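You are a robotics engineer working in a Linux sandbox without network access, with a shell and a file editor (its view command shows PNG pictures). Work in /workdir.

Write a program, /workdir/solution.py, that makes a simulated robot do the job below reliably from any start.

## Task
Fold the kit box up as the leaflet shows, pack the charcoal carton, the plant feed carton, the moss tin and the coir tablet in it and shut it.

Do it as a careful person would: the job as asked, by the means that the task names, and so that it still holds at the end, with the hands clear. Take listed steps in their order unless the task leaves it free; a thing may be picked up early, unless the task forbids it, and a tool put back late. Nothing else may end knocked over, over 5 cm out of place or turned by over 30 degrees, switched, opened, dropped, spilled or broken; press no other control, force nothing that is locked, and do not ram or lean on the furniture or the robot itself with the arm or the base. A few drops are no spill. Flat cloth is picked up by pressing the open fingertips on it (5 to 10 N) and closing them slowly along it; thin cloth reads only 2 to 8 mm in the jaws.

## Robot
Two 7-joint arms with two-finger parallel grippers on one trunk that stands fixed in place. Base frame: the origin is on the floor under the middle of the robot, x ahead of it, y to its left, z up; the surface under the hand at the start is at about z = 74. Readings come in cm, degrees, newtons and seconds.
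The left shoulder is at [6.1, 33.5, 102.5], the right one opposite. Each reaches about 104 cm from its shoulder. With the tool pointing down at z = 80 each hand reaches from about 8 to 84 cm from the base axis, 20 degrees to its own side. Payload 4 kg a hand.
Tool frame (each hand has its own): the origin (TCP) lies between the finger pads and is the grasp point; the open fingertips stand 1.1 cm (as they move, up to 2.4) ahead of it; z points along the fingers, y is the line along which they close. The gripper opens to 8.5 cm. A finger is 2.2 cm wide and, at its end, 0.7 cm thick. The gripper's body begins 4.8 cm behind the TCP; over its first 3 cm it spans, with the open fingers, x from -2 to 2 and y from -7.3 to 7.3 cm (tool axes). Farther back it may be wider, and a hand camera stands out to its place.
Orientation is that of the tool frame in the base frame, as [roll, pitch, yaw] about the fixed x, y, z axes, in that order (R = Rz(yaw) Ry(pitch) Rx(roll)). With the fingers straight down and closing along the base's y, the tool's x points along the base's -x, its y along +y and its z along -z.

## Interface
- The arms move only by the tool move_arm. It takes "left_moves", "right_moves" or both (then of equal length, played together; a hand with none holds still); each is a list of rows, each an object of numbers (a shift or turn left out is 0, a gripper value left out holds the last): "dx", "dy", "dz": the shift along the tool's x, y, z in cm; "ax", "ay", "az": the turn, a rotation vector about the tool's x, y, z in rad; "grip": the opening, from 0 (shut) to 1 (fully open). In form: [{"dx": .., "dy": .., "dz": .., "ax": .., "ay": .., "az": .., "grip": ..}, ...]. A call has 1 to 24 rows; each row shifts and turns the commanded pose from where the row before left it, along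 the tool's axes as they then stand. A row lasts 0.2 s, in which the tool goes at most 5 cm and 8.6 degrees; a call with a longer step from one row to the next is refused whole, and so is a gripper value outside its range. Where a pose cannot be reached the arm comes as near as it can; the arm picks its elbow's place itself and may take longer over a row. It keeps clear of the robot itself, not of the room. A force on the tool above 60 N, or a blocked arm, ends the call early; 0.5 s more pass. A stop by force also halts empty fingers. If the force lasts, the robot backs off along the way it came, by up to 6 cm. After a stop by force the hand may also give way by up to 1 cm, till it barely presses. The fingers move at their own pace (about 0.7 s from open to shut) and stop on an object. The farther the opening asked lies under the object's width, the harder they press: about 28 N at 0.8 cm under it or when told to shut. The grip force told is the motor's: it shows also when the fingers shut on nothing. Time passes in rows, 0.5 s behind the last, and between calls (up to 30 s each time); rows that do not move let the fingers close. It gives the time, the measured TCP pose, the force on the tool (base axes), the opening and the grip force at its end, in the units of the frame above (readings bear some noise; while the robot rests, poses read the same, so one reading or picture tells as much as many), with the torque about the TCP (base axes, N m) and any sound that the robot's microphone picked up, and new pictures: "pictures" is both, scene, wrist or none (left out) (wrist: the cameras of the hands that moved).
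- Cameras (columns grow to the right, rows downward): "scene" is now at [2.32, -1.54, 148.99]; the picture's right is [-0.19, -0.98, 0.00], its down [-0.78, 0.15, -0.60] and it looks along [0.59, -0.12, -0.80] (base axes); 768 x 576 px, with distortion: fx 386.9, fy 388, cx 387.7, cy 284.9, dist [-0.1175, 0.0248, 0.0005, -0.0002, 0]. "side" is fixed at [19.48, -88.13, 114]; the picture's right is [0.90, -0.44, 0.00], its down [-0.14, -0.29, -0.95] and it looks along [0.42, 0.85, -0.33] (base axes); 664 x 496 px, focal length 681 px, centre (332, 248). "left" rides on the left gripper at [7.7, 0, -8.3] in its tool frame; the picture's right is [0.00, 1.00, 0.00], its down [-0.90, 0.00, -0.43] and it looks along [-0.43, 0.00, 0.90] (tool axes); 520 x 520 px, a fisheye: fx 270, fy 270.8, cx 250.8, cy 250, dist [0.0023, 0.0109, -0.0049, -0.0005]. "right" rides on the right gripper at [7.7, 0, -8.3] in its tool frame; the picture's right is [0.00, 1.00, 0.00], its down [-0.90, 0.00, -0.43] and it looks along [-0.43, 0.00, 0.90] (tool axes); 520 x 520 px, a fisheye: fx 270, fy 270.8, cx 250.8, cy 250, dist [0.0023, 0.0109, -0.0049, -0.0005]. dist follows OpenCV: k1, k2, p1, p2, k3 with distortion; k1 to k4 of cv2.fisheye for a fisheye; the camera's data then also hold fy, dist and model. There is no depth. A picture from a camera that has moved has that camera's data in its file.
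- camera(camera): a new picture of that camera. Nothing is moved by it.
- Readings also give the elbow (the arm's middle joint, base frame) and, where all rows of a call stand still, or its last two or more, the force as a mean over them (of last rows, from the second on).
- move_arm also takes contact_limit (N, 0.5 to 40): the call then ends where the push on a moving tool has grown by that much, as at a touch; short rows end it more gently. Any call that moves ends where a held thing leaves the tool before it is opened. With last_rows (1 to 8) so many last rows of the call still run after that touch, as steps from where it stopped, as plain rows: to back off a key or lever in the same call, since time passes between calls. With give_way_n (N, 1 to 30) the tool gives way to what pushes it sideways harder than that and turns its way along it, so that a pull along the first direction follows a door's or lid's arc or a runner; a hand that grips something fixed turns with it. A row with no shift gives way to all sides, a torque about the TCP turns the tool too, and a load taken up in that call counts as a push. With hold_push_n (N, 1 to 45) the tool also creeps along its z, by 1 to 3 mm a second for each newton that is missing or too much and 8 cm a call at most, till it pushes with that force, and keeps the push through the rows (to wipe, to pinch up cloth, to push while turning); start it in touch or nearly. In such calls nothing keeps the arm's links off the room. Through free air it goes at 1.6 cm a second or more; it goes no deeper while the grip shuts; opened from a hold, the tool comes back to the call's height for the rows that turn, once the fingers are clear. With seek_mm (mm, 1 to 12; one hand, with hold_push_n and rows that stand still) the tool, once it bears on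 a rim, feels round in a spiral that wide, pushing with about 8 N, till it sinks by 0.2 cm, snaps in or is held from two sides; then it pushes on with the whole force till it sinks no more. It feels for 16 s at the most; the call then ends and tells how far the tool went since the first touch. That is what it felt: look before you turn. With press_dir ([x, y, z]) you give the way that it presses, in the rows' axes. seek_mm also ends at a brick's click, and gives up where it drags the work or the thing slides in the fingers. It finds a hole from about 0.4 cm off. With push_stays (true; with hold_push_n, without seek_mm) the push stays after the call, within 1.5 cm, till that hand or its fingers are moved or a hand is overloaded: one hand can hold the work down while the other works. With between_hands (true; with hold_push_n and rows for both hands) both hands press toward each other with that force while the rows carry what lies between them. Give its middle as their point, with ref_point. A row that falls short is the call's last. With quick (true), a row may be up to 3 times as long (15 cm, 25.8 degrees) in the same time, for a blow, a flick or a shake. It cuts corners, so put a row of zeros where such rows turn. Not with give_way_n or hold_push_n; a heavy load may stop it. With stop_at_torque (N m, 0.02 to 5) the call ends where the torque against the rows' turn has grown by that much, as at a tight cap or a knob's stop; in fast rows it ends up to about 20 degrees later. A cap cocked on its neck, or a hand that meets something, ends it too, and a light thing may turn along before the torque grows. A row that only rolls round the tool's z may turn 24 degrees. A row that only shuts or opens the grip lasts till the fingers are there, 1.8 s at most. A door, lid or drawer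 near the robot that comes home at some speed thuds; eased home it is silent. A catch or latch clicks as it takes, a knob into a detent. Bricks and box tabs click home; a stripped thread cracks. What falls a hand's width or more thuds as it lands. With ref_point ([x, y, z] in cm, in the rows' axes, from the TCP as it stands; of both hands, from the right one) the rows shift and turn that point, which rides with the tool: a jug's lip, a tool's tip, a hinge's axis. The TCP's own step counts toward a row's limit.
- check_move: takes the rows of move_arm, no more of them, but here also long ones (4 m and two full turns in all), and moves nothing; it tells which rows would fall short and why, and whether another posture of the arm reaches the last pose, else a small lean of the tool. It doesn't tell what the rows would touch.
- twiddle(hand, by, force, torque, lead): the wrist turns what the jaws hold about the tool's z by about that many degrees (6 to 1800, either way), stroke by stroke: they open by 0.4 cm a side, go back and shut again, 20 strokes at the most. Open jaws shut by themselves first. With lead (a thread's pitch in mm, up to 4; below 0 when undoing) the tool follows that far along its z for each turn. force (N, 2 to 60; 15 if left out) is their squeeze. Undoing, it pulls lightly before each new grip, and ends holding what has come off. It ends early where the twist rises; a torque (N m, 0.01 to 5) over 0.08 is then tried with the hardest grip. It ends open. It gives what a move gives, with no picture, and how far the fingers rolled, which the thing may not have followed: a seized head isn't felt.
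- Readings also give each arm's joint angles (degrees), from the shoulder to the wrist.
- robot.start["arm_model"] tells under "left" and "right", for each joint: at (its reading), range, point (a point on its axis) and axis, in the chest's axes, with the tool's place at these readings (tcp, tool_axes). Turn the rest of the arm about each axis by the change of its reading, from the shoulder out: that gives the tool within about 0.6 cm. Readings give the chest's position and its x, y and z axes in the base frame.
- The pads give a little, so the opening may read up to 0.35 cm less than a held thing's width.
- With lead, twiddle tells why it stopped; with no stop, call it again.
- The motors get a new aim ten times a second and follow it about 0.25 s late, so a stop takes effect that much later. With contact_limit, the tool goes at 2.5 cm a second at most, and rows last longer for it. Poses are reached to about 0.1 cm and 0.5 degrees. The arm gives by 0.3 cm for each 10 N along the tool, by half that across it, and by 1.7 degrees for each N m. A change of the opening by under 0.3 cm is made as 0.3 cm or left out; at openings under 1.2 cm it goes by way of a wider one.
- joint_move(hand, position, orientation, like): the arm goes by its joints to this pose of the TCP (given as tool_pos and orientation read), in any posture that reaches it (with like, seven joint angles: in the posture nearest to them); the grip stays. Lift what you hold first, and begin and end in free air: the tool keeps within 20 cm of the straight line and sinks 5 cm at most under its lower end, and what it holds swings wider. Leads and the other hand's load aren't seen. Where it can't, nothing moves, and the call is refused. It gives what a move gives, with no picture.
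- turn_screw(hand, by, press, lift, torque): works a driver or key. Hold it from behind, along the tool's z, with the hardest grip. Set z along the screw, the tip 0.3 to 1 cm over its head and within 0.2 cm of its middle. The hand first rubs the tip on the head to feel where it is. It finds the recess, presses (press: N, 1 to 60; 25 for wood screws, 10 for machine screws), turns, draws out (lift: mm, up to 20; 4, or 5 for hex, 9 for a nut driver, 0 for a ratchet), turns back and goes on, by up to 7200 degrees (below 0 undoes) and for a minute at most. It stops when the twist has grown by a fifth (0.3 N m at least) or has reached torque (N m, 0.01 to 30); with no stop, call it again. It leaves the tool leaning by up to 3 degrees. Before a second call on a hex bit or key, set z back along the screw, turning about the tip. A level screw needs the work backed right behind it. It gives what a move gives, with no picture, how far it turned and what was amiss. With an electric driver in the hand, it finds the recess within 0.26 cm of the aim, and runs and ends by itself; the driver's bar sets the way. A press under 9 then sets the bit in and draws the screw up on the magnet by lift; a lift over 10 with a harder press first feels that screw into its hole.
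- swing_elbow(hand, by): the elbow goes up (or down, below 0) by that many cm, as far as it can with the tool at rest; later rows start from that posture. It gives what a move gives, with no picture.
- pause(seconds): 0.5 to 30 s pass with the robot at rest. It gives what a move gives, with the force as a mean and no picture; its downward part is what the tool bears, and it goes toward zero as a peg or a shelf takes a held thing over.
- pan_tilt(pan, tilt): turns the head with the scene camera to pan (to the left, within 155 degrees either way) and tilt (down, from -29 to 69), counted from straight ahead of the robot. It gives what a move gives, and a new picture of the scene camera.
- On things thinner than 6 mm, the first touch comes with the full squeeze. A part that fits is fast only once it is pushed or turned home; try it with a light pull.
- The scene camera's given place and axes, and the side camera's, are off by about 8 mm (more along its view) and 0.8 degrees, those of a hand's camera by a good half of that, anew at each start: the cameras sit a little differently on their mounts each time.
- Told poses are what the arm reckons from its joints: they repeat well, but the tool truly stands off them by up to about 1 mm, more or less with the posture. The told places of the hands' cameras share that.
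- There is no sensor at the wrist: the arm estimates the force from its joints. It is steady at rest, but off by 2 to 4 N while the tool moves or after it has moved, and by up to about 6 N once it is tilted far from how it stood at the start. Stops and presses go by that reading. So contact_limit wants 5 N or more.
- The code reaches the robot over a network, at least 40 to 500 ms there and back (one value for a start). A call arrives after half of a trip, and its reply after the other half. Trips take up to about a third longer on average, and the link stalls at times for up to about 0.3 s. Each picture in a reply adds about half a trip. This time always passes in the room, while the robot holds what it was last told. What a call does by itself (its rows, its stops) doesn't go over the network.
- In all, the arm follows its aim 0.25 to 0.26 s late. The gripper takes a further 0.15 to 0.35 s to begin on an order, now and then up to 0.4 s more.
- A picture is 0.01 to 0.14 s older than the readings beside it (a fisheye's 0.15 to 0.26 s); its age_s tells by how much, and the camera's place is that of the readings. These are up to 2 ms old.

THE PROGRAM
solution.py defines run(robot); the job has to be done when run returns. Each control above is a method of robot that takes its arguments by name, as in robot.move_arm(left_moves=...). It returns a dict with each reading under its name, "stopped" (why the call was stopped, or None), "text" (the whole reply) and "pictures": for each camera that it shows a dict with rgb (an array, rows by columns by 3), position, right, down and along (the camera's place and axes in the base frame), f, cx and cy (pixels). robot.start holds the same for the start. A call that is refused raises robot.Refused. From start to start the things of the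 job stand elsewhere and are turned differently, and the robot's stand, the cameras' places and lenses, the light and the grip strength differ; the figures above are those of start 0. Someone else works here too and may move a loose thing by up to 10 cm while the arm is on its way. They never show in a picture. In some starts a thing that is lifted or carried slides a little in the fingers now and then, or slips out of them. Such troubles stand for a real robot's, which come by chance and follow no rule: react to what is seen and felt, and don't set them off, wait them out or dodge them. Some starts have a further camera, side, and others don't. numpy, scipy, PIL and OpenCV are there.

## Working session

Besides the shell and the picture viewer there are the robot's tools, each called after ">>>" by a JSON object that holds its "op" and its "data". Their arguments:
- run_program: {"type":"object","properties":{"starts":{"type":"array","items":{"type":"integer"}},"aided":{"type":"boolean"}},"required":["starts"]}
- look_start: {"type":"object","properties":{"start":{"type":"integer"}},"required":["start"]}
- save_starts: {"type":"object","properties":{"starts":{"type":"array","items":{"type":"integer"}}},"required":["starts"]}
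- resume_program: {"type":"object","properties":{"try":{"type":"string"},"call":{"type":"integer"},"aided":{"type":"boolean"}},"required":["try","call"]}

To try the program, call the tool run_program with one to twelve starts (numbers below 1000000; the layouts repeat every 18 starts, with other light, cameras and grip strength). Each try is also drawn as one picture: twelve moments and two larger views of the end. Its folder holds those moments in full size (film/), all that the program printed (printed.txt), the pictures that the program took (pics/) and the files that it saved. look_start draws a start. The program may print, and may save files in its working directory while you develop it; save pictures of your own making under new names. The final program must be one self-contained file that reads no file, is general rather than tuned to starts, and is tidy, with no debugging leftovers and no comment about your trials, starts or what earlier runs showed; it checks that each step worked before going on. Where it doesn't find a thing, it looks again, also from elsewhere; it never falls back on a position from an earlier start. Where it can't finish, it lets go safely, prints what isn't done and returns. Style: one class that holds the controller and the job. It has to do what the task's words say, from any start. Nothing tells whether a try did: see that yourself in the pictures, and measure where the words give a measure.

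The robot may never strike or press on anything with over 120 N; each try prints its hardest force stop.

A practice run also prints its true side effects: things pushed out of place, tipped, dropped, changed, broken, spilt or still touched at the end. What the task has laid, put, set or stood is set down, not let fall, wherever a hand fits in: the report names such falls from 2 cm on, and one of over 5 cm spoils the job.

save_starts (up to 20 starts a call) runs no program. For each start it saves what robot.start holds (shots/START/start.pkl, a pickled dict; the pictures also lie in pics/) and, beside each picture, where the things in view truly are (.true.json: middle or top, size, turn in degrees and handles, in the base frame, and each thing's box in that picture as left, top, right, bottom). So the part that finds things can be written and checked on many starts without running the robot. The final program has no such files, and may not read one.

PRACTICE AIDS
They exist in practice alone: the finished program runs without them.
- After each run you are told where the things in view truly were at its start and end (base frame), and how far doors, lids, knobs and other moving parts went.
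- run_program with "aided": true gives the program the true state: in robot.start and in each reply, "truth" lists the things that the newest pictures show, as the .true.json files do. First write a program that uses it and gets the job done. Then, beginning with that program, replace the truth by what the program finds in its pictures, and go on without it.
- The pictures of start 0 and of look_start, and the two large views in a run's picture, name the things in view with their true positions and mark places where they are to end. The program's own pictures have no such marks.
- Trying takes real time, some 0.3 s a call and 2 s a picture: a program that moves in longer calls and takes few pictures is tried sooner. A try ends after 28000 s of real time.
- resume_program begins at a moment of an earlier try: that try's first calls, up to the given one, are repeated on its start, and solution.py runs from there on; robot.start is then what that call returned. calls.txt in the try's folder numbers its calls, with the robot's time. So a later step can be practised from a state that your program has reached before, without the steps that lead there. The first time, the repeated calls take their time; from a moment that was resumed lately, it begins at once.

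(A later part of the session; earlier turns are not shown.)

```bash
cd /workdir && ls && cat build && cat src/a_head.py && cat src/b_motion.py
```

```text
__pycache__
base.py
build
cam.py
e1.py
e2.py
e3.py
e4.py
e5.py
e6.py
job.py
lg
lg2
mk.sh
pics
runs
shots
solution.py
src
start0
steps.py
steps_ctx3.py
tmp
#!/bin/bash
# build [experiment.py] : job.py = tidy program ; solution.py = job.py (+ dev + experiment)
cd /workdir; cat $(ls src/[a-z]_*.py) > job.py
if [ -n "$1" ]; then cat job.py src/dev.py $1 > solution.py; else cp job.py solution.py; fi
python3 -m py_compile solution.py
"""Folds the kit box as its leaflet shows, packs the four things in it and shuts it.

Lengths are in cm, angles in degrees, forces in N. The box frame has its origin on the table
under the middle of the box's floor, u across the box, v toward the lid and z up.
"""
import re

import cv2
import numpy as np
from scipy.spatial.transform import Rotation

HANDS = ('left', 'right')
U, V, UP = np.eye(3)
SHOULDER = {'left': np.array([6.1, 33.5, 102.5]), 'right': np.array([6.1, -33.5, 102.5])}
WRIST_BEHIND_TCP = 31.0
REACH = 72.0
MOUNT_SPREAD = {'left': 0.5, 'right': 0.5, 'scene': 0.8}
CARD_TINT = 0.31
TABLE_HEIGHT = 74.0
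BOARD = 0.27
WALL = 5.12
LID = 16.27
THINGS = {'charcoal carton': (6.0, 4.0, 2.0), 'plant feed carton': (6.6, 3.0, 2.0),
          'moss tin': (4.9, 4.9, 2.0), 'coir tablet': (4.4, 4.4, 1.9)}
ROUND = ('moss tin', 'coir tablet')


def mirrored(half):
    """Completes an outline that is symmetric about u = 0."""
    return half + [(-u, v) for u, v in reversed(half)]


def flat_blank():
    """The panels as they lie flat: parent, a point on the crease, outward direction, outline."""
    inner = [(3.0, -19.33), (3.0, -19.62), (6.3, -19.62), (6.3, -19.33), (7.65, -19.33), (7.93, -14.45)]
    panels = {
        'floor': (None, (0, 0), (0, 1), mirrored([(8.14, -8.65), (8.14, 8.65)])),
        'front wall': ('floor', (0, -8.65), (0, -1), mirrored([(8.3, -13.77), (8.3, -8.65)])),
        'wall top': ('front wall', (0, -13.77), (0, -1), mirrored([(7.95, -14.45), (7.95, -13.77)])),
        'inner wall': ('wall top', (0, -14.45), (0, -1), mirrored(inner)),
        'back wall': ('floor', (0, 8.65), (0, 1), mirrored([(8.3, 8.65), (8.3, 13.78)])),
        'lid': ('back wall', (0, 13.78), (0, 1), mirrored([(7.68, 13.78), (7.68, 30.05)])),
        'flap': ('lid', (0, 30.05), (0, 1), mirrored([(7.3, 30.05), (6.1, 34.5)])),
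    }
    side = [(8.14, -8.31), (13.3, -8.31), (13.3, 8.31), (8.14, 8.31)]
    ear = [(8.45, 8.31), (13.15, 8.31), (13.15, 12.25), (12.12, 14.3), (8.45, 14.3)]
    wing = [(7.68, 14.35), (9.0, 14.85), (10.3, 16.1), (12.08, 19.1), (12.08, 27.85), (7.68, 29.6)]
    for name, su in (('near', -1), ('far', 1)):
        panels[name + ' side'] = ('floor', (8.14 * su, 0), (su, 0), [(u * su, v) for u, v in side])
        panels[name + ' wing'] = ('lid', (7.68 * su, 0), (su, 0), [(u * su, v) for u, v in wing])
        for end, sv in (('front', -1), ('back', 1)):
            panels[f'{name} {end} ear'] = (name + ' side', (0, 8.31 * sv), (0, sv),
                                           [(u * su, v * sv) for u, v in ear])
    return panels


def rim(outline, spacing):
    """Points along an outline, with the outward direction at each."""
    corners = np.array([(u, v, 0.0) for u, v in outline])
    following = np.roll(corners, -1, axis=0)
    sense = np.sign(np.cross(corners, following)[:, 2].sum())
    points, outward = [], []
    for a, b in zip(corners, following):
        count = round(np.linalg.norm(b - a) / spacing)
        points += [a + (b - a) * (i + 0.5) / count for i in range(count)]
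        outward += [sense * unit(np.cross(b - a, UP))] * count
    return np.array(points), np.array(outward)


def unit(vector):
    return np.asarray(vector, float) / np.linalg.norm(vector)


def rot(axis, degrees):
    return cv2.Rodrigues(unit(axis) * np.radians(degrees))[0]


def polar(radius, degrees):
    return radius * np.array([np.cos(np.radians(degrees)), np.sin(np.radians(degrees))])


def frame(x, z=-UP):
    """A tool orientation whose fingers point along z and whose camera stands toward x."""
    z = unit(z)
    x = unit(x - z * (x @ z))
    return np.column_stack([x, np.cross(z, x), z])


def tip_ahead(width):
    """How far the fingertips stand ahead of the TCP at an opening."""
    return np.sqrt(5.75 ** 2 - (width / 2 - 0.57) ** 2) - 3.3


PANELS = flat_blank()
RIMS = {name: rim(panel[3], 0.7) for name, panel in PANELS.items()}
CREASES = [name for name in PANELS if name != 'floor']
CELL = 0.5
MAP = np.stack(np.meshgrid(np.arange(20, 100, CELL), np.arange(-55, 85, CELL), [0.0], indexing='ij'), -1)[:, :, 0]


class KitPacker:
    """The controller and the job. A step that goes wrong raises RuntimeError."""

    def __init__(self, robot):
        self.robot = robot
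        self.reply = robot.start
        self.aim, self.roll, self.opening = {}, {}, {}
        for hand, sense in zip(HANDS, (-1, 1)):
            place, axes = self.measured(hand)
            wrist = self.reply[hand + '_joint angles'][6]
            self.roll[hand] = self.bearing(hand, place, axes) + sense * wrist
            self.opening[hand] = self.width(hand)
            self.settle(hand)
        self.mount = {name: np.zeros(6) for name in MOUNT_SPREAD}
        self.white = {}
        self.table = TABLE_HEIGHT
        self.box = {'x': 0.0, 'y': 0.0, 'yaw': 0.0, **{name: 0.0 for name in CREASES}}
        self.things = {}
        self.done = []

    # ---------------------------------------------------------------- frames and readings

    def axes(self):
        return rot(UP, self.box['yaw'])

    def to_base(self, point):
        return np.array([self.box['x'], self.box['y'], self.table]) + self.axes() @ point

    def to_box(self, point):
        return (point - np.array([self.box['x'], self.box['y'], self.table])) @ self.axes()

    def at(self, point, axes, width=0.0, pad=None):
        """The pose that puts the fingertips at a point of the box frame.

        With pad, a direction, it is the tip of the inner face of the finger on that side.
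        """
        offset = np.array([0, 0, tip_ahead(width)])
        if pad is not None:
            offset[1] = np.sign(axes[:, 1] @ pad) * width / 2
        return self.to_base(point - axes @ offset), self.axes() @ axes

    def touching(self, point, axes):
        """The pose that puts the lowest edge of the shut fingers at a point of the box frame."""
        return self.at(point + (1.1 * abs(axes[2, 0]) + 0.7 * abs(axes[2, 1])) * UP, axes)

    def measured(self, hand):
        axes = Rotation.from_euler('xyz', self.reply[hand + '_orientation'], degrees=True).as_matrix()
        return np.array(self.reply[hand + '_tool_pos']), axes

    def width(self, hand):
        return self.reply[hand + '_grip_width']

    def tip(self, hand, pad=None):
        """Where the fingertips truly are, in the box frame; pad as in at."""
        place, axes = self.measured(hand)
        offset = np.array([0, 0, tip_ahead(self.width(hand))])
        if pad is not None:
            offset[1] = np.sign(axes[:, 1] @ self.axes() @ pad) * self.width(hand) / 2
        return self.to_box(place + axes @ offset)

    def force(self, hand):
        return np.array(self.reply[hand + '_ft_force']) @ self.axes()

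    # ---------------------------------------------------------------- moving

    @staticmethod
    def bearing(hand, place, axes):
        """The direction from the shoulder to the wrist: the middle of the wrist's range of roll."""
        way = place - WRIST_BEHIND_TCP * axes[:, 2] - SHOULDER[hand]
        return np.degrees(np.arctan2(way[1], way[0]))

    @staticmethod
    def stretch(hand, place, axes):
        return np.linalg.norm(place - WRIST_BEHIND_TCP * axes[:, 2] - SHOULDER[hand])

    @staticmethod
    def lean_and_roll(axes, near):
        """Splits an orientation into a lean from the vertical and a roll within half a turn of near."""
        about = np.cross(-UP, axes[:, 2])
        lean = about * np.arctan2(np.linalg.norm(about), -axes[2, 2]) / (np.linalg.norm(about) + 1e-12)
        x = Rotation.from_rotvec(-lean).apply(axes[:, 0])
        roll = (np.degrees(np.arctan2(x[1], x[0])) - near + 180) % 360 - 180 + near
        return np.array([*np.degrees(lean[:2]), roll])

    @staticmethod
    def orientation(turn):
        lean = Rotation.from_rotvec([turn[0], turn[1], 0], degrees=True).as_matrix()
        return lean @ rot(UP, turn[2]) @ frame(U)

    def settle(self, hand):
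        """Takes the measured pose as the commanded one, which removes the servo's error."""
        self.aim[hand] = self.measured(hand)
        self.roll[hand] = self.lean_and_roll(self.aim[hand][1], self.roll[hand])[2]

    def steps(self, ways, pace):
        """Cuts the hands' ways into steps of one row each, in time with one another."""
        now = {hand: np.array([*self.aim[hand][0], *self.lean_and_roll(self.aim[hand][1], self.roll[hand])])
               for hand in ways}
        steps = []
        for i in range(max(map(len, ways.values()))):
            goal = {}
            for hand, way in ways.items():
                place, axes = way[min(i, len(way) - 1)]
                goal[hand] = np.array([*place, *self.lean_and_roll(axes, self.bearing(hand, place, axes))])
            count = 1 + int(max(max(np.linalg.norm(goal[hand][:3] - now[hand][:3]) / pace,
                                    np.linalg.norm(goal[hand][3:] - now[hand][3:]) / 8) for hand in ways))
            steps += [{hand: now[hand] + (goal[hand] - now[hand]) * (k + 1) / count for hand in ways}
                      for k in range(count)]
            now = goal
        return steps

    def row(self, hand, step):
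        place, axes = self.aim[hand]
        self.aim[hand], self.roll[hand] = (step[:3], self.orientation(step[3:])), step[5]
        shift = (step[:3] - place) @ axes
        turn = Rotation.from_matrix(axes.T @ self.aim[hand][1]).as_rotvec()
        return dict(zip(('dx', 'dy', 'dz', 'ax', 'ay', 'az'), map(float, [*shift, *turn])),
                    grip=float(min(1, self.opening[hand] / 8.5)))

    def move(self, ways, pace=2.0, pictures='none', **options):
        """Moves hands through their lists of poses at pace cm a row; gives why it stopped, if it did.

        A stop for a thing that left the fingers is passed over; an overload or a pose out of reach
        ends the step.
        """
        steps, restarts = self.steps(ways, pace), 0
        while steps:
            batch, steps = steps[:24], steps[24:]
            moves = {hand + '_moves': [self.row(hand, step[hand]) for step in batch] for hand in ways}
            self.reply = self.robot.move_arm(**moves, pictures='none' if steps else pictures, **options)
            stop = self.reply['stopped']
            short = 'out of reach' in self.reply['text'] and any(
                np.linalg.norm(self.measured(hand)[0] - self.aim[hand][0]) > 1.5
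                or np.trace(self.measured(hand)[1].T @ self.aim[hand][1]) < 2.985 for hand in ways)
            if not stop and not short:
                continue
            for hand in ways:
                self.settle(hand)
            if stop and 'left the tool' in stop and restarts < 4:
                done = re.search(r'row (\d+)', stop)
                rest = batch[int(done.group(1)) - 1 if done else -1:] + steps
                steps = self.steps({hand: [(step[hand][:3], self.orientation(step[hand][3:])) for step in rest]
                                    for hand in ways}, pace)
                restarts += 1
            elif stop and 'contact_limit' in options:
                return stop
            else:
                raise RuntimeError(stop or 'a pose is out of reach')
        return None

    def go(self, hand, way, width=None, **options):
        """Moves one hand through poses; the fingers go to width on the way."""
        if width is not None:
            self.opening[hand] = width
        return self.move({hand: way}, **options)

    def fly(self, hand, way, width=None):
        """A quick move through free air that ends with the servo's error taken out."""
        self.go(hand, way, width, pace=4.5)
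        self.settle(hand)

    def jaws(self, hand, width):
        """Opens or shuts the fingers where they are and gives the opening they come to."""
        self.go(hand, [self.aim[hand]] * 4, width)
        return self.width(hand)

    def shifted(self, hand, shift):
        return self.aim[hand][0] + shift, self.aim[hand][1]

    def press(self, hand, way, force, direction, **options):
        """Moves through poses while pushing along a direction of the base frame."""
        self.go(hand, way, hold_push_n=force, press_dir=(unit(direction) @ self.aim[hand][1]).tolist(), **options)

    def lean_on(self, hand, force):
        """Presses down and keeps pressing; the push is slanted so that no side force is left."""
        inward = unit((SHOULDER[hand] - self.aim[hand][0]) * [1, 1, 0])
        self.press(hand, [self.aim[hand]] * 6, force, 0.35 * inward - UP, push_stays=True)
        self.settle(hand)

    def wait(self, seconds):
        self.reply = self.robot.pause(seconds=seconds)

    def within_reach(self, hand, place, axes):
        """The pose, drawn level toward the shoulder as far as the arm needs."""
        inward = unit((SHOULDER[hand] - place) * [1, 1, 0])
        while self.stretch(hand, place, axes) > REACH - 2:
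            place = place + inward
        return place, axes

    def over(self, hand, spot, roll, height=22.0):
        """The pose from which a hand's camera looks down on a spot (x, y)."""
        x = rot(UP, roll) @ U
        return self.within_reach(hand, np.array([spot[0], spot[1], self.table + height]) - 6 * x, frame(x))

    def photograph(self, hands=HANDS):
        """New views from the hands' cameras and the head's, taken at rest."""
        self.move({hand: [self.aim[hand]] for hand in hands}, pictures='both')
        return [self.view(name, picture) for name, picture in self.reply['pictures'].items()
                if name in self.mount]
```

```bash
cd /workdir && cat src/c_vision.py && cat src/dev.py
```

```text
    # ---------------------------------------------------------------- cameras

    def view(self, name, picture):
        """A picture with its colours balanced on the table and the robot masked out."""
        view = dict(picture, name=name)
        view['clear'] = self.clear_of_robot(view)
        colour = cv2.GaussianBlur(picture['rgb'].astype(np.float32), (0, 0), 0.7)
        view['colour'] = colour / self.white_of(view, colour)
        red, green, blue = cv2.split(view['colour'])
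        most, least = view['colour'].max(axis=2) + 10, view['colour'].min(axis=2) + 10
        view['card'] = (red - blue) / (green + 10) / CARD_TINT
        view['charcoal carton'] = -1.4 * np.log(most) - 2 * (most - least) / most
        view['plant feed carton'] = (np.minimum(red, green) - blue) / (green + 10) / 0.6
        brown = (red - 1.6 * green + 0.6 * blue) / (green + 10) / 0.27
        view['coir tablet'] = np.maximum(np.minimum(brown, 4 - 1.5 * brown), -0.1)
        view['moss tin'] = np.maximum(green - np.maximum(red, blue), 0) / (green + 10) / 0.3
        return view

    def white_of(self, view, colour):
        """A camera's colour cast: the tint of the least warm part of the work area, taken once."""
        if view['name'] not in self.white:
            area = np.stack(np.meshgrid(np.arange(45, 66), np.arange(-22, 50), [self.table]), -1)
            pixels = self.project(view, area.reshape(-1, 3))
            seen = self.sample(colour, pixels)[self.sample(view['clear'], pixels) > 0.99]
            seen = seen[(seen.min(1) > 40) & (seen.max(1) < 250)]
            if len(seen) < 100:
                return np.float32(1)
            tints = (seen / seen[:, 1:2])[np.argsort(seen[:, 0] / seen[:, 2])]
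            self.white[view['name']] = np.median(tints[len(tints) // 20:len(tints) // 3], axis=0)
        return self.white[view['name']]

    def camera(self, view, mount=None):
        """The camera's place and axes, corrected for how it sits on its mount."""
        mount = self.mount[view['name']] if mount is None else mount
        axes = np.array([view['right'], view['down'], view['along']], float)
        turn = cv2.Rodrigues(np.radians(mount[3:]))[0]
        return np.array(view['position']) + mount[:3] @ axes, turn @ axes

    def project(self, view, points, mount=None):
        """The pixels at which points show; far outside the picture for those behind the lens."""
        place, axes = self.camera(view, mount)
        x, y, z = np.moveaxis((points - place) @ axes.T, -1, 0)
        side = np.hypot(x, y) + 1e-9
        off_axis = np.arctan2(side, z)
        k = view.get('dist', np.zeros(5))
        if view.get('model') == 'fisheye':
            scale = off_axis * np.polyval([*k[3::-1], 1], off_axis ** 2) / side
            x, y, limit = x * scale, y * scale, 1.3
        else:
            x, y, limit = x / np.maximum(z, 1e-3), y / np.maximum(z, 1e-3), 1.05
            r2 = x * x + y * y
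            scale = np.polyval([k[4], k[1], k[0], 1], r2)
            x, y = (x * scale + 2 * k[2] * x * y + k[3] * (r2 + 2 * x * x),
                    y * scale + 2 * k[3] * x * y + k[2] * (r2 + 2 * y * y))
        pixels = np.stack([view['f'] * x + view['cx'], view.get('fy', view['f']) * y + view['cy']], -1)
        return np.where((off_axis < limit)[..., None], pixels, -2000.0)

    def rays(self, view, pixels):
        """The directions in which pixels look."""
        matrix = np.array([[view['f'], 0, view['cx']], [0, view.get('fy', view['f']), view['cy']],
                           [0, 0, 1.0]])
        lens = cv2.fisheye if view.get('model') == 'fisheye' else cv2
        flat = lens.undistortPoints(pixels.reshape(-1, 1, 2).astype(float), matrix,
                                    np.array(view.get('dist', np.zeros(5)), float))[:, 0]
        rays = np.column_stack([flat, np.ones(len(flat))]) @ self.camera(view)[1]
        return rays / np.linalg.norm(rays, axis=1, keepdims=True)

    def limbs(self, hand, own_camera):
        """An arm as rods with round ends: (one end, the other, radius)."""
        place, axes = self.measured(hand)
        width = self.reply[hand + '_grip_width']
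        rods = [((0, -5.5, -6.5), (0, 5.5, -6.5), 3.0)]
        for side in (-1, 1):
            knuckle = (0, side * (width / 2 + 1.2), tip_ahead(width) - 4.5)
            rods += [((0, side * (width / 2 + 0.4), tip_ahead(width) - 0.7), knuckle, 1.55),
                     (knuckle, (0, side * 6, -5), 1.7)]
        if not own_camera:
            rods += [((0, 0, -11), (8.5, 0, -9.5), 3.0), ((0, 0, -10), (0, 0, -WRIST_BEHIND_TCP), 5.8)]
        rods = [(place + axes @ a, place + axes @ b, radius) for a, b, radius in rods]
        if not own_camera:
            elbow = np.array(self.reply[hand + '_elbow'])
            rods += [(place - WRIST_BEHIND_TCP * axes[:, 2], elbow, 6.5), (elbow, SHOULDER[hand], 7.0)]
        return rods

    def clear_of_robot(self, view):
        """1 where the picture shows the room, 0 on the robot and outside a fisheye's circle."""
        rows, columns = view['rgb'].shape[:2]
        grid = np.stack(np.meshgrid(np.arange(1.5, columns, 4), np.arange(1.5, rows, 4)), -1)
        place, rays = self.camera(view)[0], self.rays(view, grid)
        clear = np.ones(len(rays), bool)
        for hand in HANDS:
            for a, b, radius in self.limbs(hand, hand == view['name']):
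                start = (a - place) - (rays @ (a - place))[:, None] * rays
                run = (b - a) - (rays @ (b - a))[:, None] * rays
                t = np.clip(-(start * run).sum(1) / ((run * run).sum(1) + 1e-9), 0, 1)[:, None]
                ahead = ((a - place + t * (b - a)) * rays).sum(1) > 0
                clear &= ~ahead | (np.linalg.norm(start + t * run, axis=1) > radius)
        clear = clear.reshape(grid.shape[:2])
        if view.get('model') == 'fisheye':
            clear &= np.hypot(grid[..., 0] - view['cx'], grid[..., 1] - view['cy']) < 1.08 * view['f']
            clear &= grid[..., 1] < view['cy'] + 0.35 * view['f']
        return cv2.resize(clear.astype(np.float32), (columns, rows), interpolation=cv2.INTER_NEAREST)

    @staticmethod
    def sample(image, pixels):
        """An image's values at pixels; 0 outside it."""
        count = pixels.size // 2
        flat = np.zeros((count // 1024 * 1024 + 1024, 2), np.float32)
        flat[:count] = pixels.reshape(-1, 2)
        values = cv2.remap(image, flat.reshape(-1, 1024, 2), None, cv2.INTER_LINEAR)
        return values.reshape(-1, *image.shape[2:])[:count].reshape(*pixels.shape[:-1], *image.shape[2:])

    # ---------------------------------------------------------------- fitting outlines

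    def box_slabs(self, state):
        """Each panel as a slab in the base frame: (rim points, outward directions, half thickness)."""
        places, slabs = {}, []
        for name, (parent, crease, outward, _) in PANELS.items():
            if parent is None:
                turn, shift = rot(UP, state['yaw']), np.array([state['x'], state['y'], self.table + BOARD / 2])
            else:
                turn, shift = places[parent]
                fold, pivot = rot(np.cross([*outward, 0], UP), state[name]), np.array([*crease, 0])
                turn, shift = turn @ fold, shift + turn @ (pivot - fold @ pivot)
            places[name] = turn, shift
            slabs.append((RIMS[name][0] @ turn.T + shift, RIMS[name][1] @ turn.T, turn[:, 2] * BOARD / 2))
        return slabs

    def silhouette(self, view, slabs):
        """1 on the pixels that the slabs cover."""
        mask = np.zeros(view['clear'].shape, np.uint8)
        for points, _, half in slabs:
            for face in self.project(view, np.array([points + half, points - half])):
                face = face[face[:, 0] > -1000]
                if len(face) > 2:
                    cv2.fillPoly(mask, [np.round(face * 8).astype(np.int32)], 1, shift=3)
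        return mask

    def match_edges(self, view, slabs, layer, reach):
        """Seeks the edge near each free point of the slabs' outline, within reach (cm).

        Gives the points' numbers and faces, the outline's normals in the picture, the pixels
        at which the edges lie, and which of the points found an edge at all.
        """
        points, outward, half = self.stacked(slabs)
        middle = self.project(view, points)
        along = self.project(view, points + np.cross(outward, half)) - middle
        normal = along[:, ::-1] * [1, -1] / (np.linalg.norm(along, axis=1, keepdims=True) + 1e-9)
        normal *= np.sign(((self.project(view, points + 0.1 * outward) - middle) * normal).sum(1))[:, None]
        face = np.sign(((self.project(view, points + half) - middle) * normal).sum(1))[:, None]
        pixel = self.project(view, points + face * half)
        beside = pixel[:, None] + normal[:, None] * np.array([-3, 2.5, 5])[:, None]
        covered = self.sample(self.silhouette(view, slabs), beside)
        free = (self.sample(view['clear'], beside).min(1) > 0.99) & (covered[:, 1:].max(1) == 0)
        index = np.flatnonzero(free & (covered[:, 0] > 0))
        pixel, normal = pixel[index], normal[index]
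        span = np.maximum(2.5, reach * view['f'] / np.linalg.norm(points[index] - view['position'], axis=1))
        steps = np.arange(-np.ceil(span.max(initial=3)) - 3, np.ceil(span.max(initial=3)) + 3.1, 0.5)
        line = pixel[:, None] + normal[:, None] * steps[:, None]
        profile = sum(self.sample(view[layer], line + normal[:, None, ::-1] * [s, -s]) for s in (-1.2, 0, 1.2)) / 3
        drop = sum(profile[:, 4 - k:-4 - k] - profile[:, 4 + k:len(steps) - 4 + k] for k in (1, 2, 3, 4)) / 4
        steps = steps[4:-4]
        merit = np.minimum(drop, 0.6 + 0.2 * drop) * (1 - 0.4 * (steps / span[:, None]) ** 2)
        peak = (drop >= np.roll(drop, 1, 1)) & (drop >= np.roll(drop, -1, 1)) & (abs(steps) <= span[:, None])
        best = np.argmax(np.where(peak & (self.sample(view['clear'], line[:, 4:-4]) > 0.99), merit, 0), axis=1)
        before, top, after = (drop[np.arange(len(index)), np.clip(best + k, 0, len(steps) - 1)] for k in (-1, 0, 1))
        offset = steps[best] + 0.25 * (after - before) / (2 * top - before - after + 1e-6)
        return index, face[index], normal, pixel + normal * offset[:, None], (best > 0) & (top > 0.22)

    @staticmethod
    def stacked(slabs):
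        return (np.vstack([slab[0] for slab in slabs]), np.vstack([slab[1] for slab in slabs]),
                np.vstack([np.broadcast_to(slab[2], slab[0].shape) for slab in slabs]))

    def fit(self, views, shape, guess, spread, layer, reaches, calibrate=False):
        """Fits a shape's outline to the edges in the views by robust least squares.

        The entries of guess that spread names are free, within about that much; with calibrate the
        cameras' mounts are too. Gives the state and, per view, (points on an edge, points in sight).
        """
        names, state = list(spread), dict(guess)
        cameras = sorted({view['name'] for view in views}) if calibrate else []
        prior = np.array([*spread.values(), *[MOUNT_SPREAD[name] for name in cameras for _ in range(6)]])
        for reach in reaches:
            slabs = shape(state)
            points, _, half = self.stacked(slabs)
            nudged = [self.stacked(shape({**state, name: state[name] + 0.05})) for name in names]
            system = np.diag(prior ** -2.0)
            pull = -system @ np.array([*[state[name] - guess[name] for name in names],
                                       *[value for name in cameras for value in self.mount[name]]])
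            rows, support = [], []
            for view in views:
                index, face, normal, edge, found = self.match_edges(view, slabs, layer, reach)
                spot = points[index] + face * half[index]
                pixel = self.project(view, spot)
                slope = np.zeros((len(index), len(prior)))
                for k, (moved, _, moved_half) in enumerate(nudged):
                    shift = self.project(view, moved[index] + face * moved_half[index]) - pixel
                    slope[:, k] = (shift * normal).sum(1) / 0.05
                for k in range(6 if calibrate else 0):
                    shift = self.project(view, spot, self.mount[view['name']] + 0.05 * np.eye(6)[k]) - pixel
                    slope[:, len(names) + 6 * cameras.index(view['name']) + k] = (shift * normal).sum(1) / 0.05
                miss = ((edge - pixel) * normal).sum(1)
                scale = view['f'] / np.linalg.norm(spot - view['position'], axis=1)
                noise = 0.8 + 0.08 * scale
                found &= abs(slope).max(1, initial=0) < 500
                rows.append(np.column_stack([slope, miss, 0.4 + 0.3 * reach * scale])[found] / noise[found, None])
                support.append((int((found & (abs(miss) < 0.9 + 0.2 * scale)).sum()), len(index)))
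            rows = np.vstack(rows)
            slope, miss, tolerance = rows[:, :-2], rows[:, -2], rows[:, -1]
            step = np.zeros(len(prior))
            for _ in range(4):
                weighted = slope.T / (1 + ((miss - slope @ step) / tolerance) ** 2) ** 1.5
                step = np.linalg.solve(system + weighted @ slope, pull + weighted @ miss)
            state.update({name: state[name] + change for name, change in zip(names, step)})
            for name, change in zip(cameras, step[len(names):].reshape(-1, 6)):
                self.mount[name] = self.mount[name] + change
        return state, np.array(support)

    @staticmethod
    def card_votes(view):
        """+1 on card-coloured pixels, -1 on others, 0 on the robot."""
        card = view['card']
        return np.clip(np.minimum(4 * card - 2.4, 7 - 4 * card), -1, 1) * view['clear']

    def search_box(self, views, xs, ys, yaws):
        """The place on a grid where the box, folded as it now is, lies most on card colour."""
        points, outward, _ = self.stacked(self.box_slabs({**self.box, 'x': 0, 'y': 0, 'yaw': 0}))
        points = (points - 0.7 * outward)[::5]
        places = np.stack(np.meshgrid(xs, ys, [0]), -1).reshape(-1, 1, 3)
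        votes = [cv2.blur(self.card_votes(view), (5, 5)) for view in views]
        scores = np.array([sum(self.sample(vote, self.project(view, places + points @ rot(UP, yaw).T)).sum(1)
                               for view, vote in zip(views, votes)) for yaw in yaws])
        turn, place = np.unravel_index(scores.argmax(), scores.shape)
        return {**self.box, 'x': places[place, 0, 0], 'y': places[place, 0, 1], 'yaw': float(yaws[turn])}

    # ---------------------------------------------------------------- the table and the things

    def from_above(self, view, layer, height=0.0):
        """A layer of a view as seen from above on the map's grid; NaN where the view shows nothing."""
        pixels = self.project(view, MAP + (self.table + height) * UP)
        values = self.sample(view[layer], pixels)
        values[self.sample(view['clear'], pixels) < 0.99] = np.nan
        return values

    @staticmethod
    def median_of(stack):
        """The median along the first axis over the values that are not NaN."""
        ordered, count = np.sort(stack, axis=0), np.isfinite(stack).sum(axis=0, keepdims=True)
        return sum(np.take_along_axis(ordered, i, axis=0)[0] for i in ((count - 1) // 2, count // 2)) / 2

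    def map_table(self, views):
        """Finds the table's near edge and the part of its top that is plain, grey and clear."""
        outlines = [((points - self.table * UP - MAP[0, 0])[:, 1::-1] / CELL).round().astype(np.int32)
                    for points, _, _ in self.box_slabs(self.box)]
        blank = np.zeros(MAP.shape[:2], np.uint8)
        for outline in outlines:
            cv2.fillPoly(blank, [outline], 1)
        blank = cv2.dilate(blank, np.ones((9, 9))) > 0
        middle = ~blank & (abs(MAP[..., 1] - 16) < 38)
        layers = []
        for view in views:
            colour = np.log(self.from_above(view, 'colour') + 5)
            level = colour[middle & (abs(MAP[..., 0] - self.box['x'] - 4) < 12), 1]
            if view['name'] in HANDS and np.isfinite(level).sum() > 200:
                layers.append(colour - np.nanmedian(level))
        layers = np.array(layers)
        tint = layers.max(axis=3) - layers.min(axis=3)
        rough = np.minimum(abs(layers - np.roll(layers, 4, axis=2))[..., 1], 0.15) + np.minimum(tint, 0.15)
        rough[:, ~middle] = np.nan
        profile = np.nan_to_num(self.median_of(np.hstack(rough).T), nan=0.1)
        step, xs = np.convolve(profile, np.repeat([-1, 1], 6), 'valid'), MAP[6:-5, 0, 0] - CELL / 2
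        first = np.argmax(step > 0.7 * step[xs < self.box['x']].max())
        self.edge = xs[first + step[first:first + 4].argmax()]
        shade = np.nan_to_num(self.median_of(layers[..., 1]), nan=-3).astype(np.float32)
        contrast = cv2.morphologyEx(cv2.blur(shade, (3, 3)), cv2.MORPH_GRADIENT, np.ones((5, 5)))
        plain = (blank | (contrast < 0.3) & (self.median_of(tint) < 0.16)) & (MAP[..., 0] > self.edge)
        regions = cv2.connectedComponents(plain.astype(np.uint8), connectivity=4)[1]
        self.free = regions == np.bincount(regions[blank & plain]).argmax()
        hull = cv2.convexHull(np.argwhere(self.free)[:, ::-1].astype(np.int32))
        self.top = (cv2.fillConvexPoly(np.zeros(MAP.shape[:2], np.uint8), hull, 1)
                    & cv2.dilate(self.free.astype(np.uint8), np.ones((25, 25)))) > 0

    def thing_slabs(self, name, state):
        """A thing as one thick slab, lying as state says."""
        length, breadth, height = state['size']
        if name in ROUND and length == breadth:
            outline = [polar(length / 2, angle) for angle in range(0, 360, 12)]
        else:
            outline = mirrored([(length / 2, -breadth / 2), (length / 2, breadth / 2)])
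        points, outward = rim(outline, 0.45)
        turn = rot(UP, state['yaw'])
        middle = np.array([state['x'], state['y'], self.table + state['foot'] + height / 2])
        return [(points @ turn.T + middle, outward @ turn.T, UP * height / 2)]

    def spots(self, views, name, area):
        """Places in an area of the map where a patch of the thing's colour stands out, best first."""
        def ring(layer, radius):
            shifts = [np.round(polar(radius / CELL, angle)).astype(int) for angle in range(0, 360, 30)]
            return np.sort([np.roll(layer, tuple(shift), axis=(0, 1))[area] for shift in shifts], axis=0)

        scores = []
        for view in views:
            layer = self.from_above(view, name, 1.5)
            filled = cv2.morphologyEx(np.nan_to_num(layer, nan=-9), cv2.MORPH_CLOSE,
                                      np.ones((9, 9) if name == 'moss tin' else (5, 5)))
            scores.append(ring(filled + 0 * layer, 1.3)[2] - ring(layer, 4.6)[7])
        score, places = np.nan_to_num(self.median_of(np.array(scores))), MAP[area][:, :2]
        spots = []
        while len(spots) < 3 and score.max(initial=0) > 0.15:
            distance = np.linalg.norm(places - places[score.argmax()], axis=1)
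            spots.append(places[(distance < 3) & (score > 0.7 * score.max())].mean(axis=0))
            score[distance < 4] = 0
        return spots

    def find_thing(self, views, name, area):
        """The thing's place and turn, and how much of its outline shows there (0 to 1); None if none does."""
        found, shape = [], lambda state: self.thing_slabs(name, state)
        spread = {'x': 1.5, 'y': 1.5} if name in ROUND else {'x': 1.5, 'y': 1.5, 'yaw': 30}
        for x, y in self.spots(views, name, area):
            for yaw in (0,) if name in ROUND else (0, 45, 90, 135):
                guess = {'x': x, 'y': y, 'yaw': yaw, 'foot': 0.0, 'size': THINGS[name]}
                state, support = self.fit(views, shape, guess, spread, name, (2, 1.5, 1, 0.7, 0.5, 0.4))
                found.append({**state, 'sure': support[:, 0].sum() / (support[:, 1].sum() + 4)})
        return max((state for state in found if state['sure'] > 0.55), key=lambda state: state['sure'], default=None)


# ======================= DEV ONLY =======================
import pickle, sys, time as _time, traceback
LOG = open('log.txt', 'w')
def say(*a): print(*a, file=LOG, flush=True)
TRUE = {'kit box left side': 'near side', 'kit box right side': 'far side', 'kit box front wall': 'front wall', 'kit box back wall': 'back wall',
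        'kit box left back ear': 'near back ear', 'kit box left front ear': 'near front ear', 'kit box right back ear': 'far back ear',
        'kit box right front ear': 'far front ear', 'kit box wall top': 'wall top', 'kit box inner wall': 'inner wall', 'kit box lid': 'lid',
        'kit box left lid wing': 'near wing', 'kit box right lid wing': 'far wing', 'kit box lid flap': 'flap'}
def short(n): return ''.join(w[0] for w in n.split()).upper() if ' ' in n else n.upper()
def truth_of(r):
    t = {}
    for e in r.get('truth') or []:
        if e['name'] in TRUE: t[TRUE[e['name']]] = e['now']
        elif e['name'] == 'kit box': t.update(x=e['centre'][0], y=e['centre'][1], yaw=e['yaw'], tilt=e['tilt'])
        elif 'centre' in e: t[e['name']] = (*e['centre'], e.get('yaw'), e.get('tilt'))
    return t
class Spy:
    def __init__(s, robot):
        s.robot = robot; s.start = robot.start; s.Refused = robot.Refused; s.n = 0; s.job = None; s.keys = robot.start['text']
        s.save(robot.start)
    def save(s, r):
        d = {k: v for k, v in r.items() if k != 'pictures'}
        d['pictures'] = {n: {**p, 'rgb': cv2.imencode('.png', np.ascontiguousarray(p['rgb']))[1]} for n, p in r['pictures'].items() if n != 'side'}
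        if s.job: d['job'] = {k: v for k, v in vars(s.job).items() if k in KEEP}
        pickle.dump(d, open(f'look_{s.n:04d}.pkl', 'wb'))
    def __getattr__(s, name):
        def call(**kw):
            r = getattr(s.robot, name)(**kw); s.n += 1; j = s.job
            if r.get('pictures'): s.save(r)
            f = sys._getframe(1); chain = []
            while f and len(chain) < 2:
                if f.f_code.co_name not in ('move', 'go', 'fly', 'press', 'wrapped', '<lambda>', 'attempt'): chain.append(f'{f.f_code.co_name}:{f.f_lineno}')
                f = f.f_back
            t = f"#{s.n} {r['time']:.0f}s {'<'.join(chain)}"
            if j is not None and name != 'check_move':
                old = j.reply; j.reply = r
                for h in HANDS:
                    if h + '_moves' in kw:
                        e = np.linalg.norm(j.measured(h)[0] - j.aim[h][0])
                        t += f" {h[0].upper()}{np.round(j.tip(h), 2).tolist()} w{j.width(h):.1f} e{e:.2f} j6={r[h + '_joint angles'][5]:.0f}"
                    t += f" F{h[0]}{np.round(j.force(h)).astype(int).tolist()}"
                j.reply = old
            if r['stopped']: t += ' STOP ' + str(r['stopped'])[:300] + str([r[h + '_joint angles'] for h in HANDS])
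            for l in r['text'].split('\n'):
                k = l.split(':')[0]
                if k not in s.keys and 'joints allow' not in k and 'mean force' not in k and 'still pressing' not in k and l != r['stopped']: t += ' | ' + l[:250]
            say(t.replace(', ', ','))
            tr = truth_of(r)
            if tr: say('      true', fmt(tr))
            return r
        return call
KEEP = ('mount', 'white', 'card_tint', 'table', 'box', 'things', 'done', 'edge', 'free', 'opening', 'held')
def fmt(b):
    return (f"({b['x']:.2f},{b['y']:.2f},{b['yaw']:.1f})" if 'x' in b else '') + (f" tilt{b['tilt']}" if b.get('tilt') else '') + ' ' + ' '.join(f"{short(n)}={b[n]:.0f}" for n in sorted(CREASES) if n in b and abs(b[n]) > 1.5)
def start_job(robot):
    spy = Spy(robot); j = KitPacker(spy); spy.job = j
    return j
```

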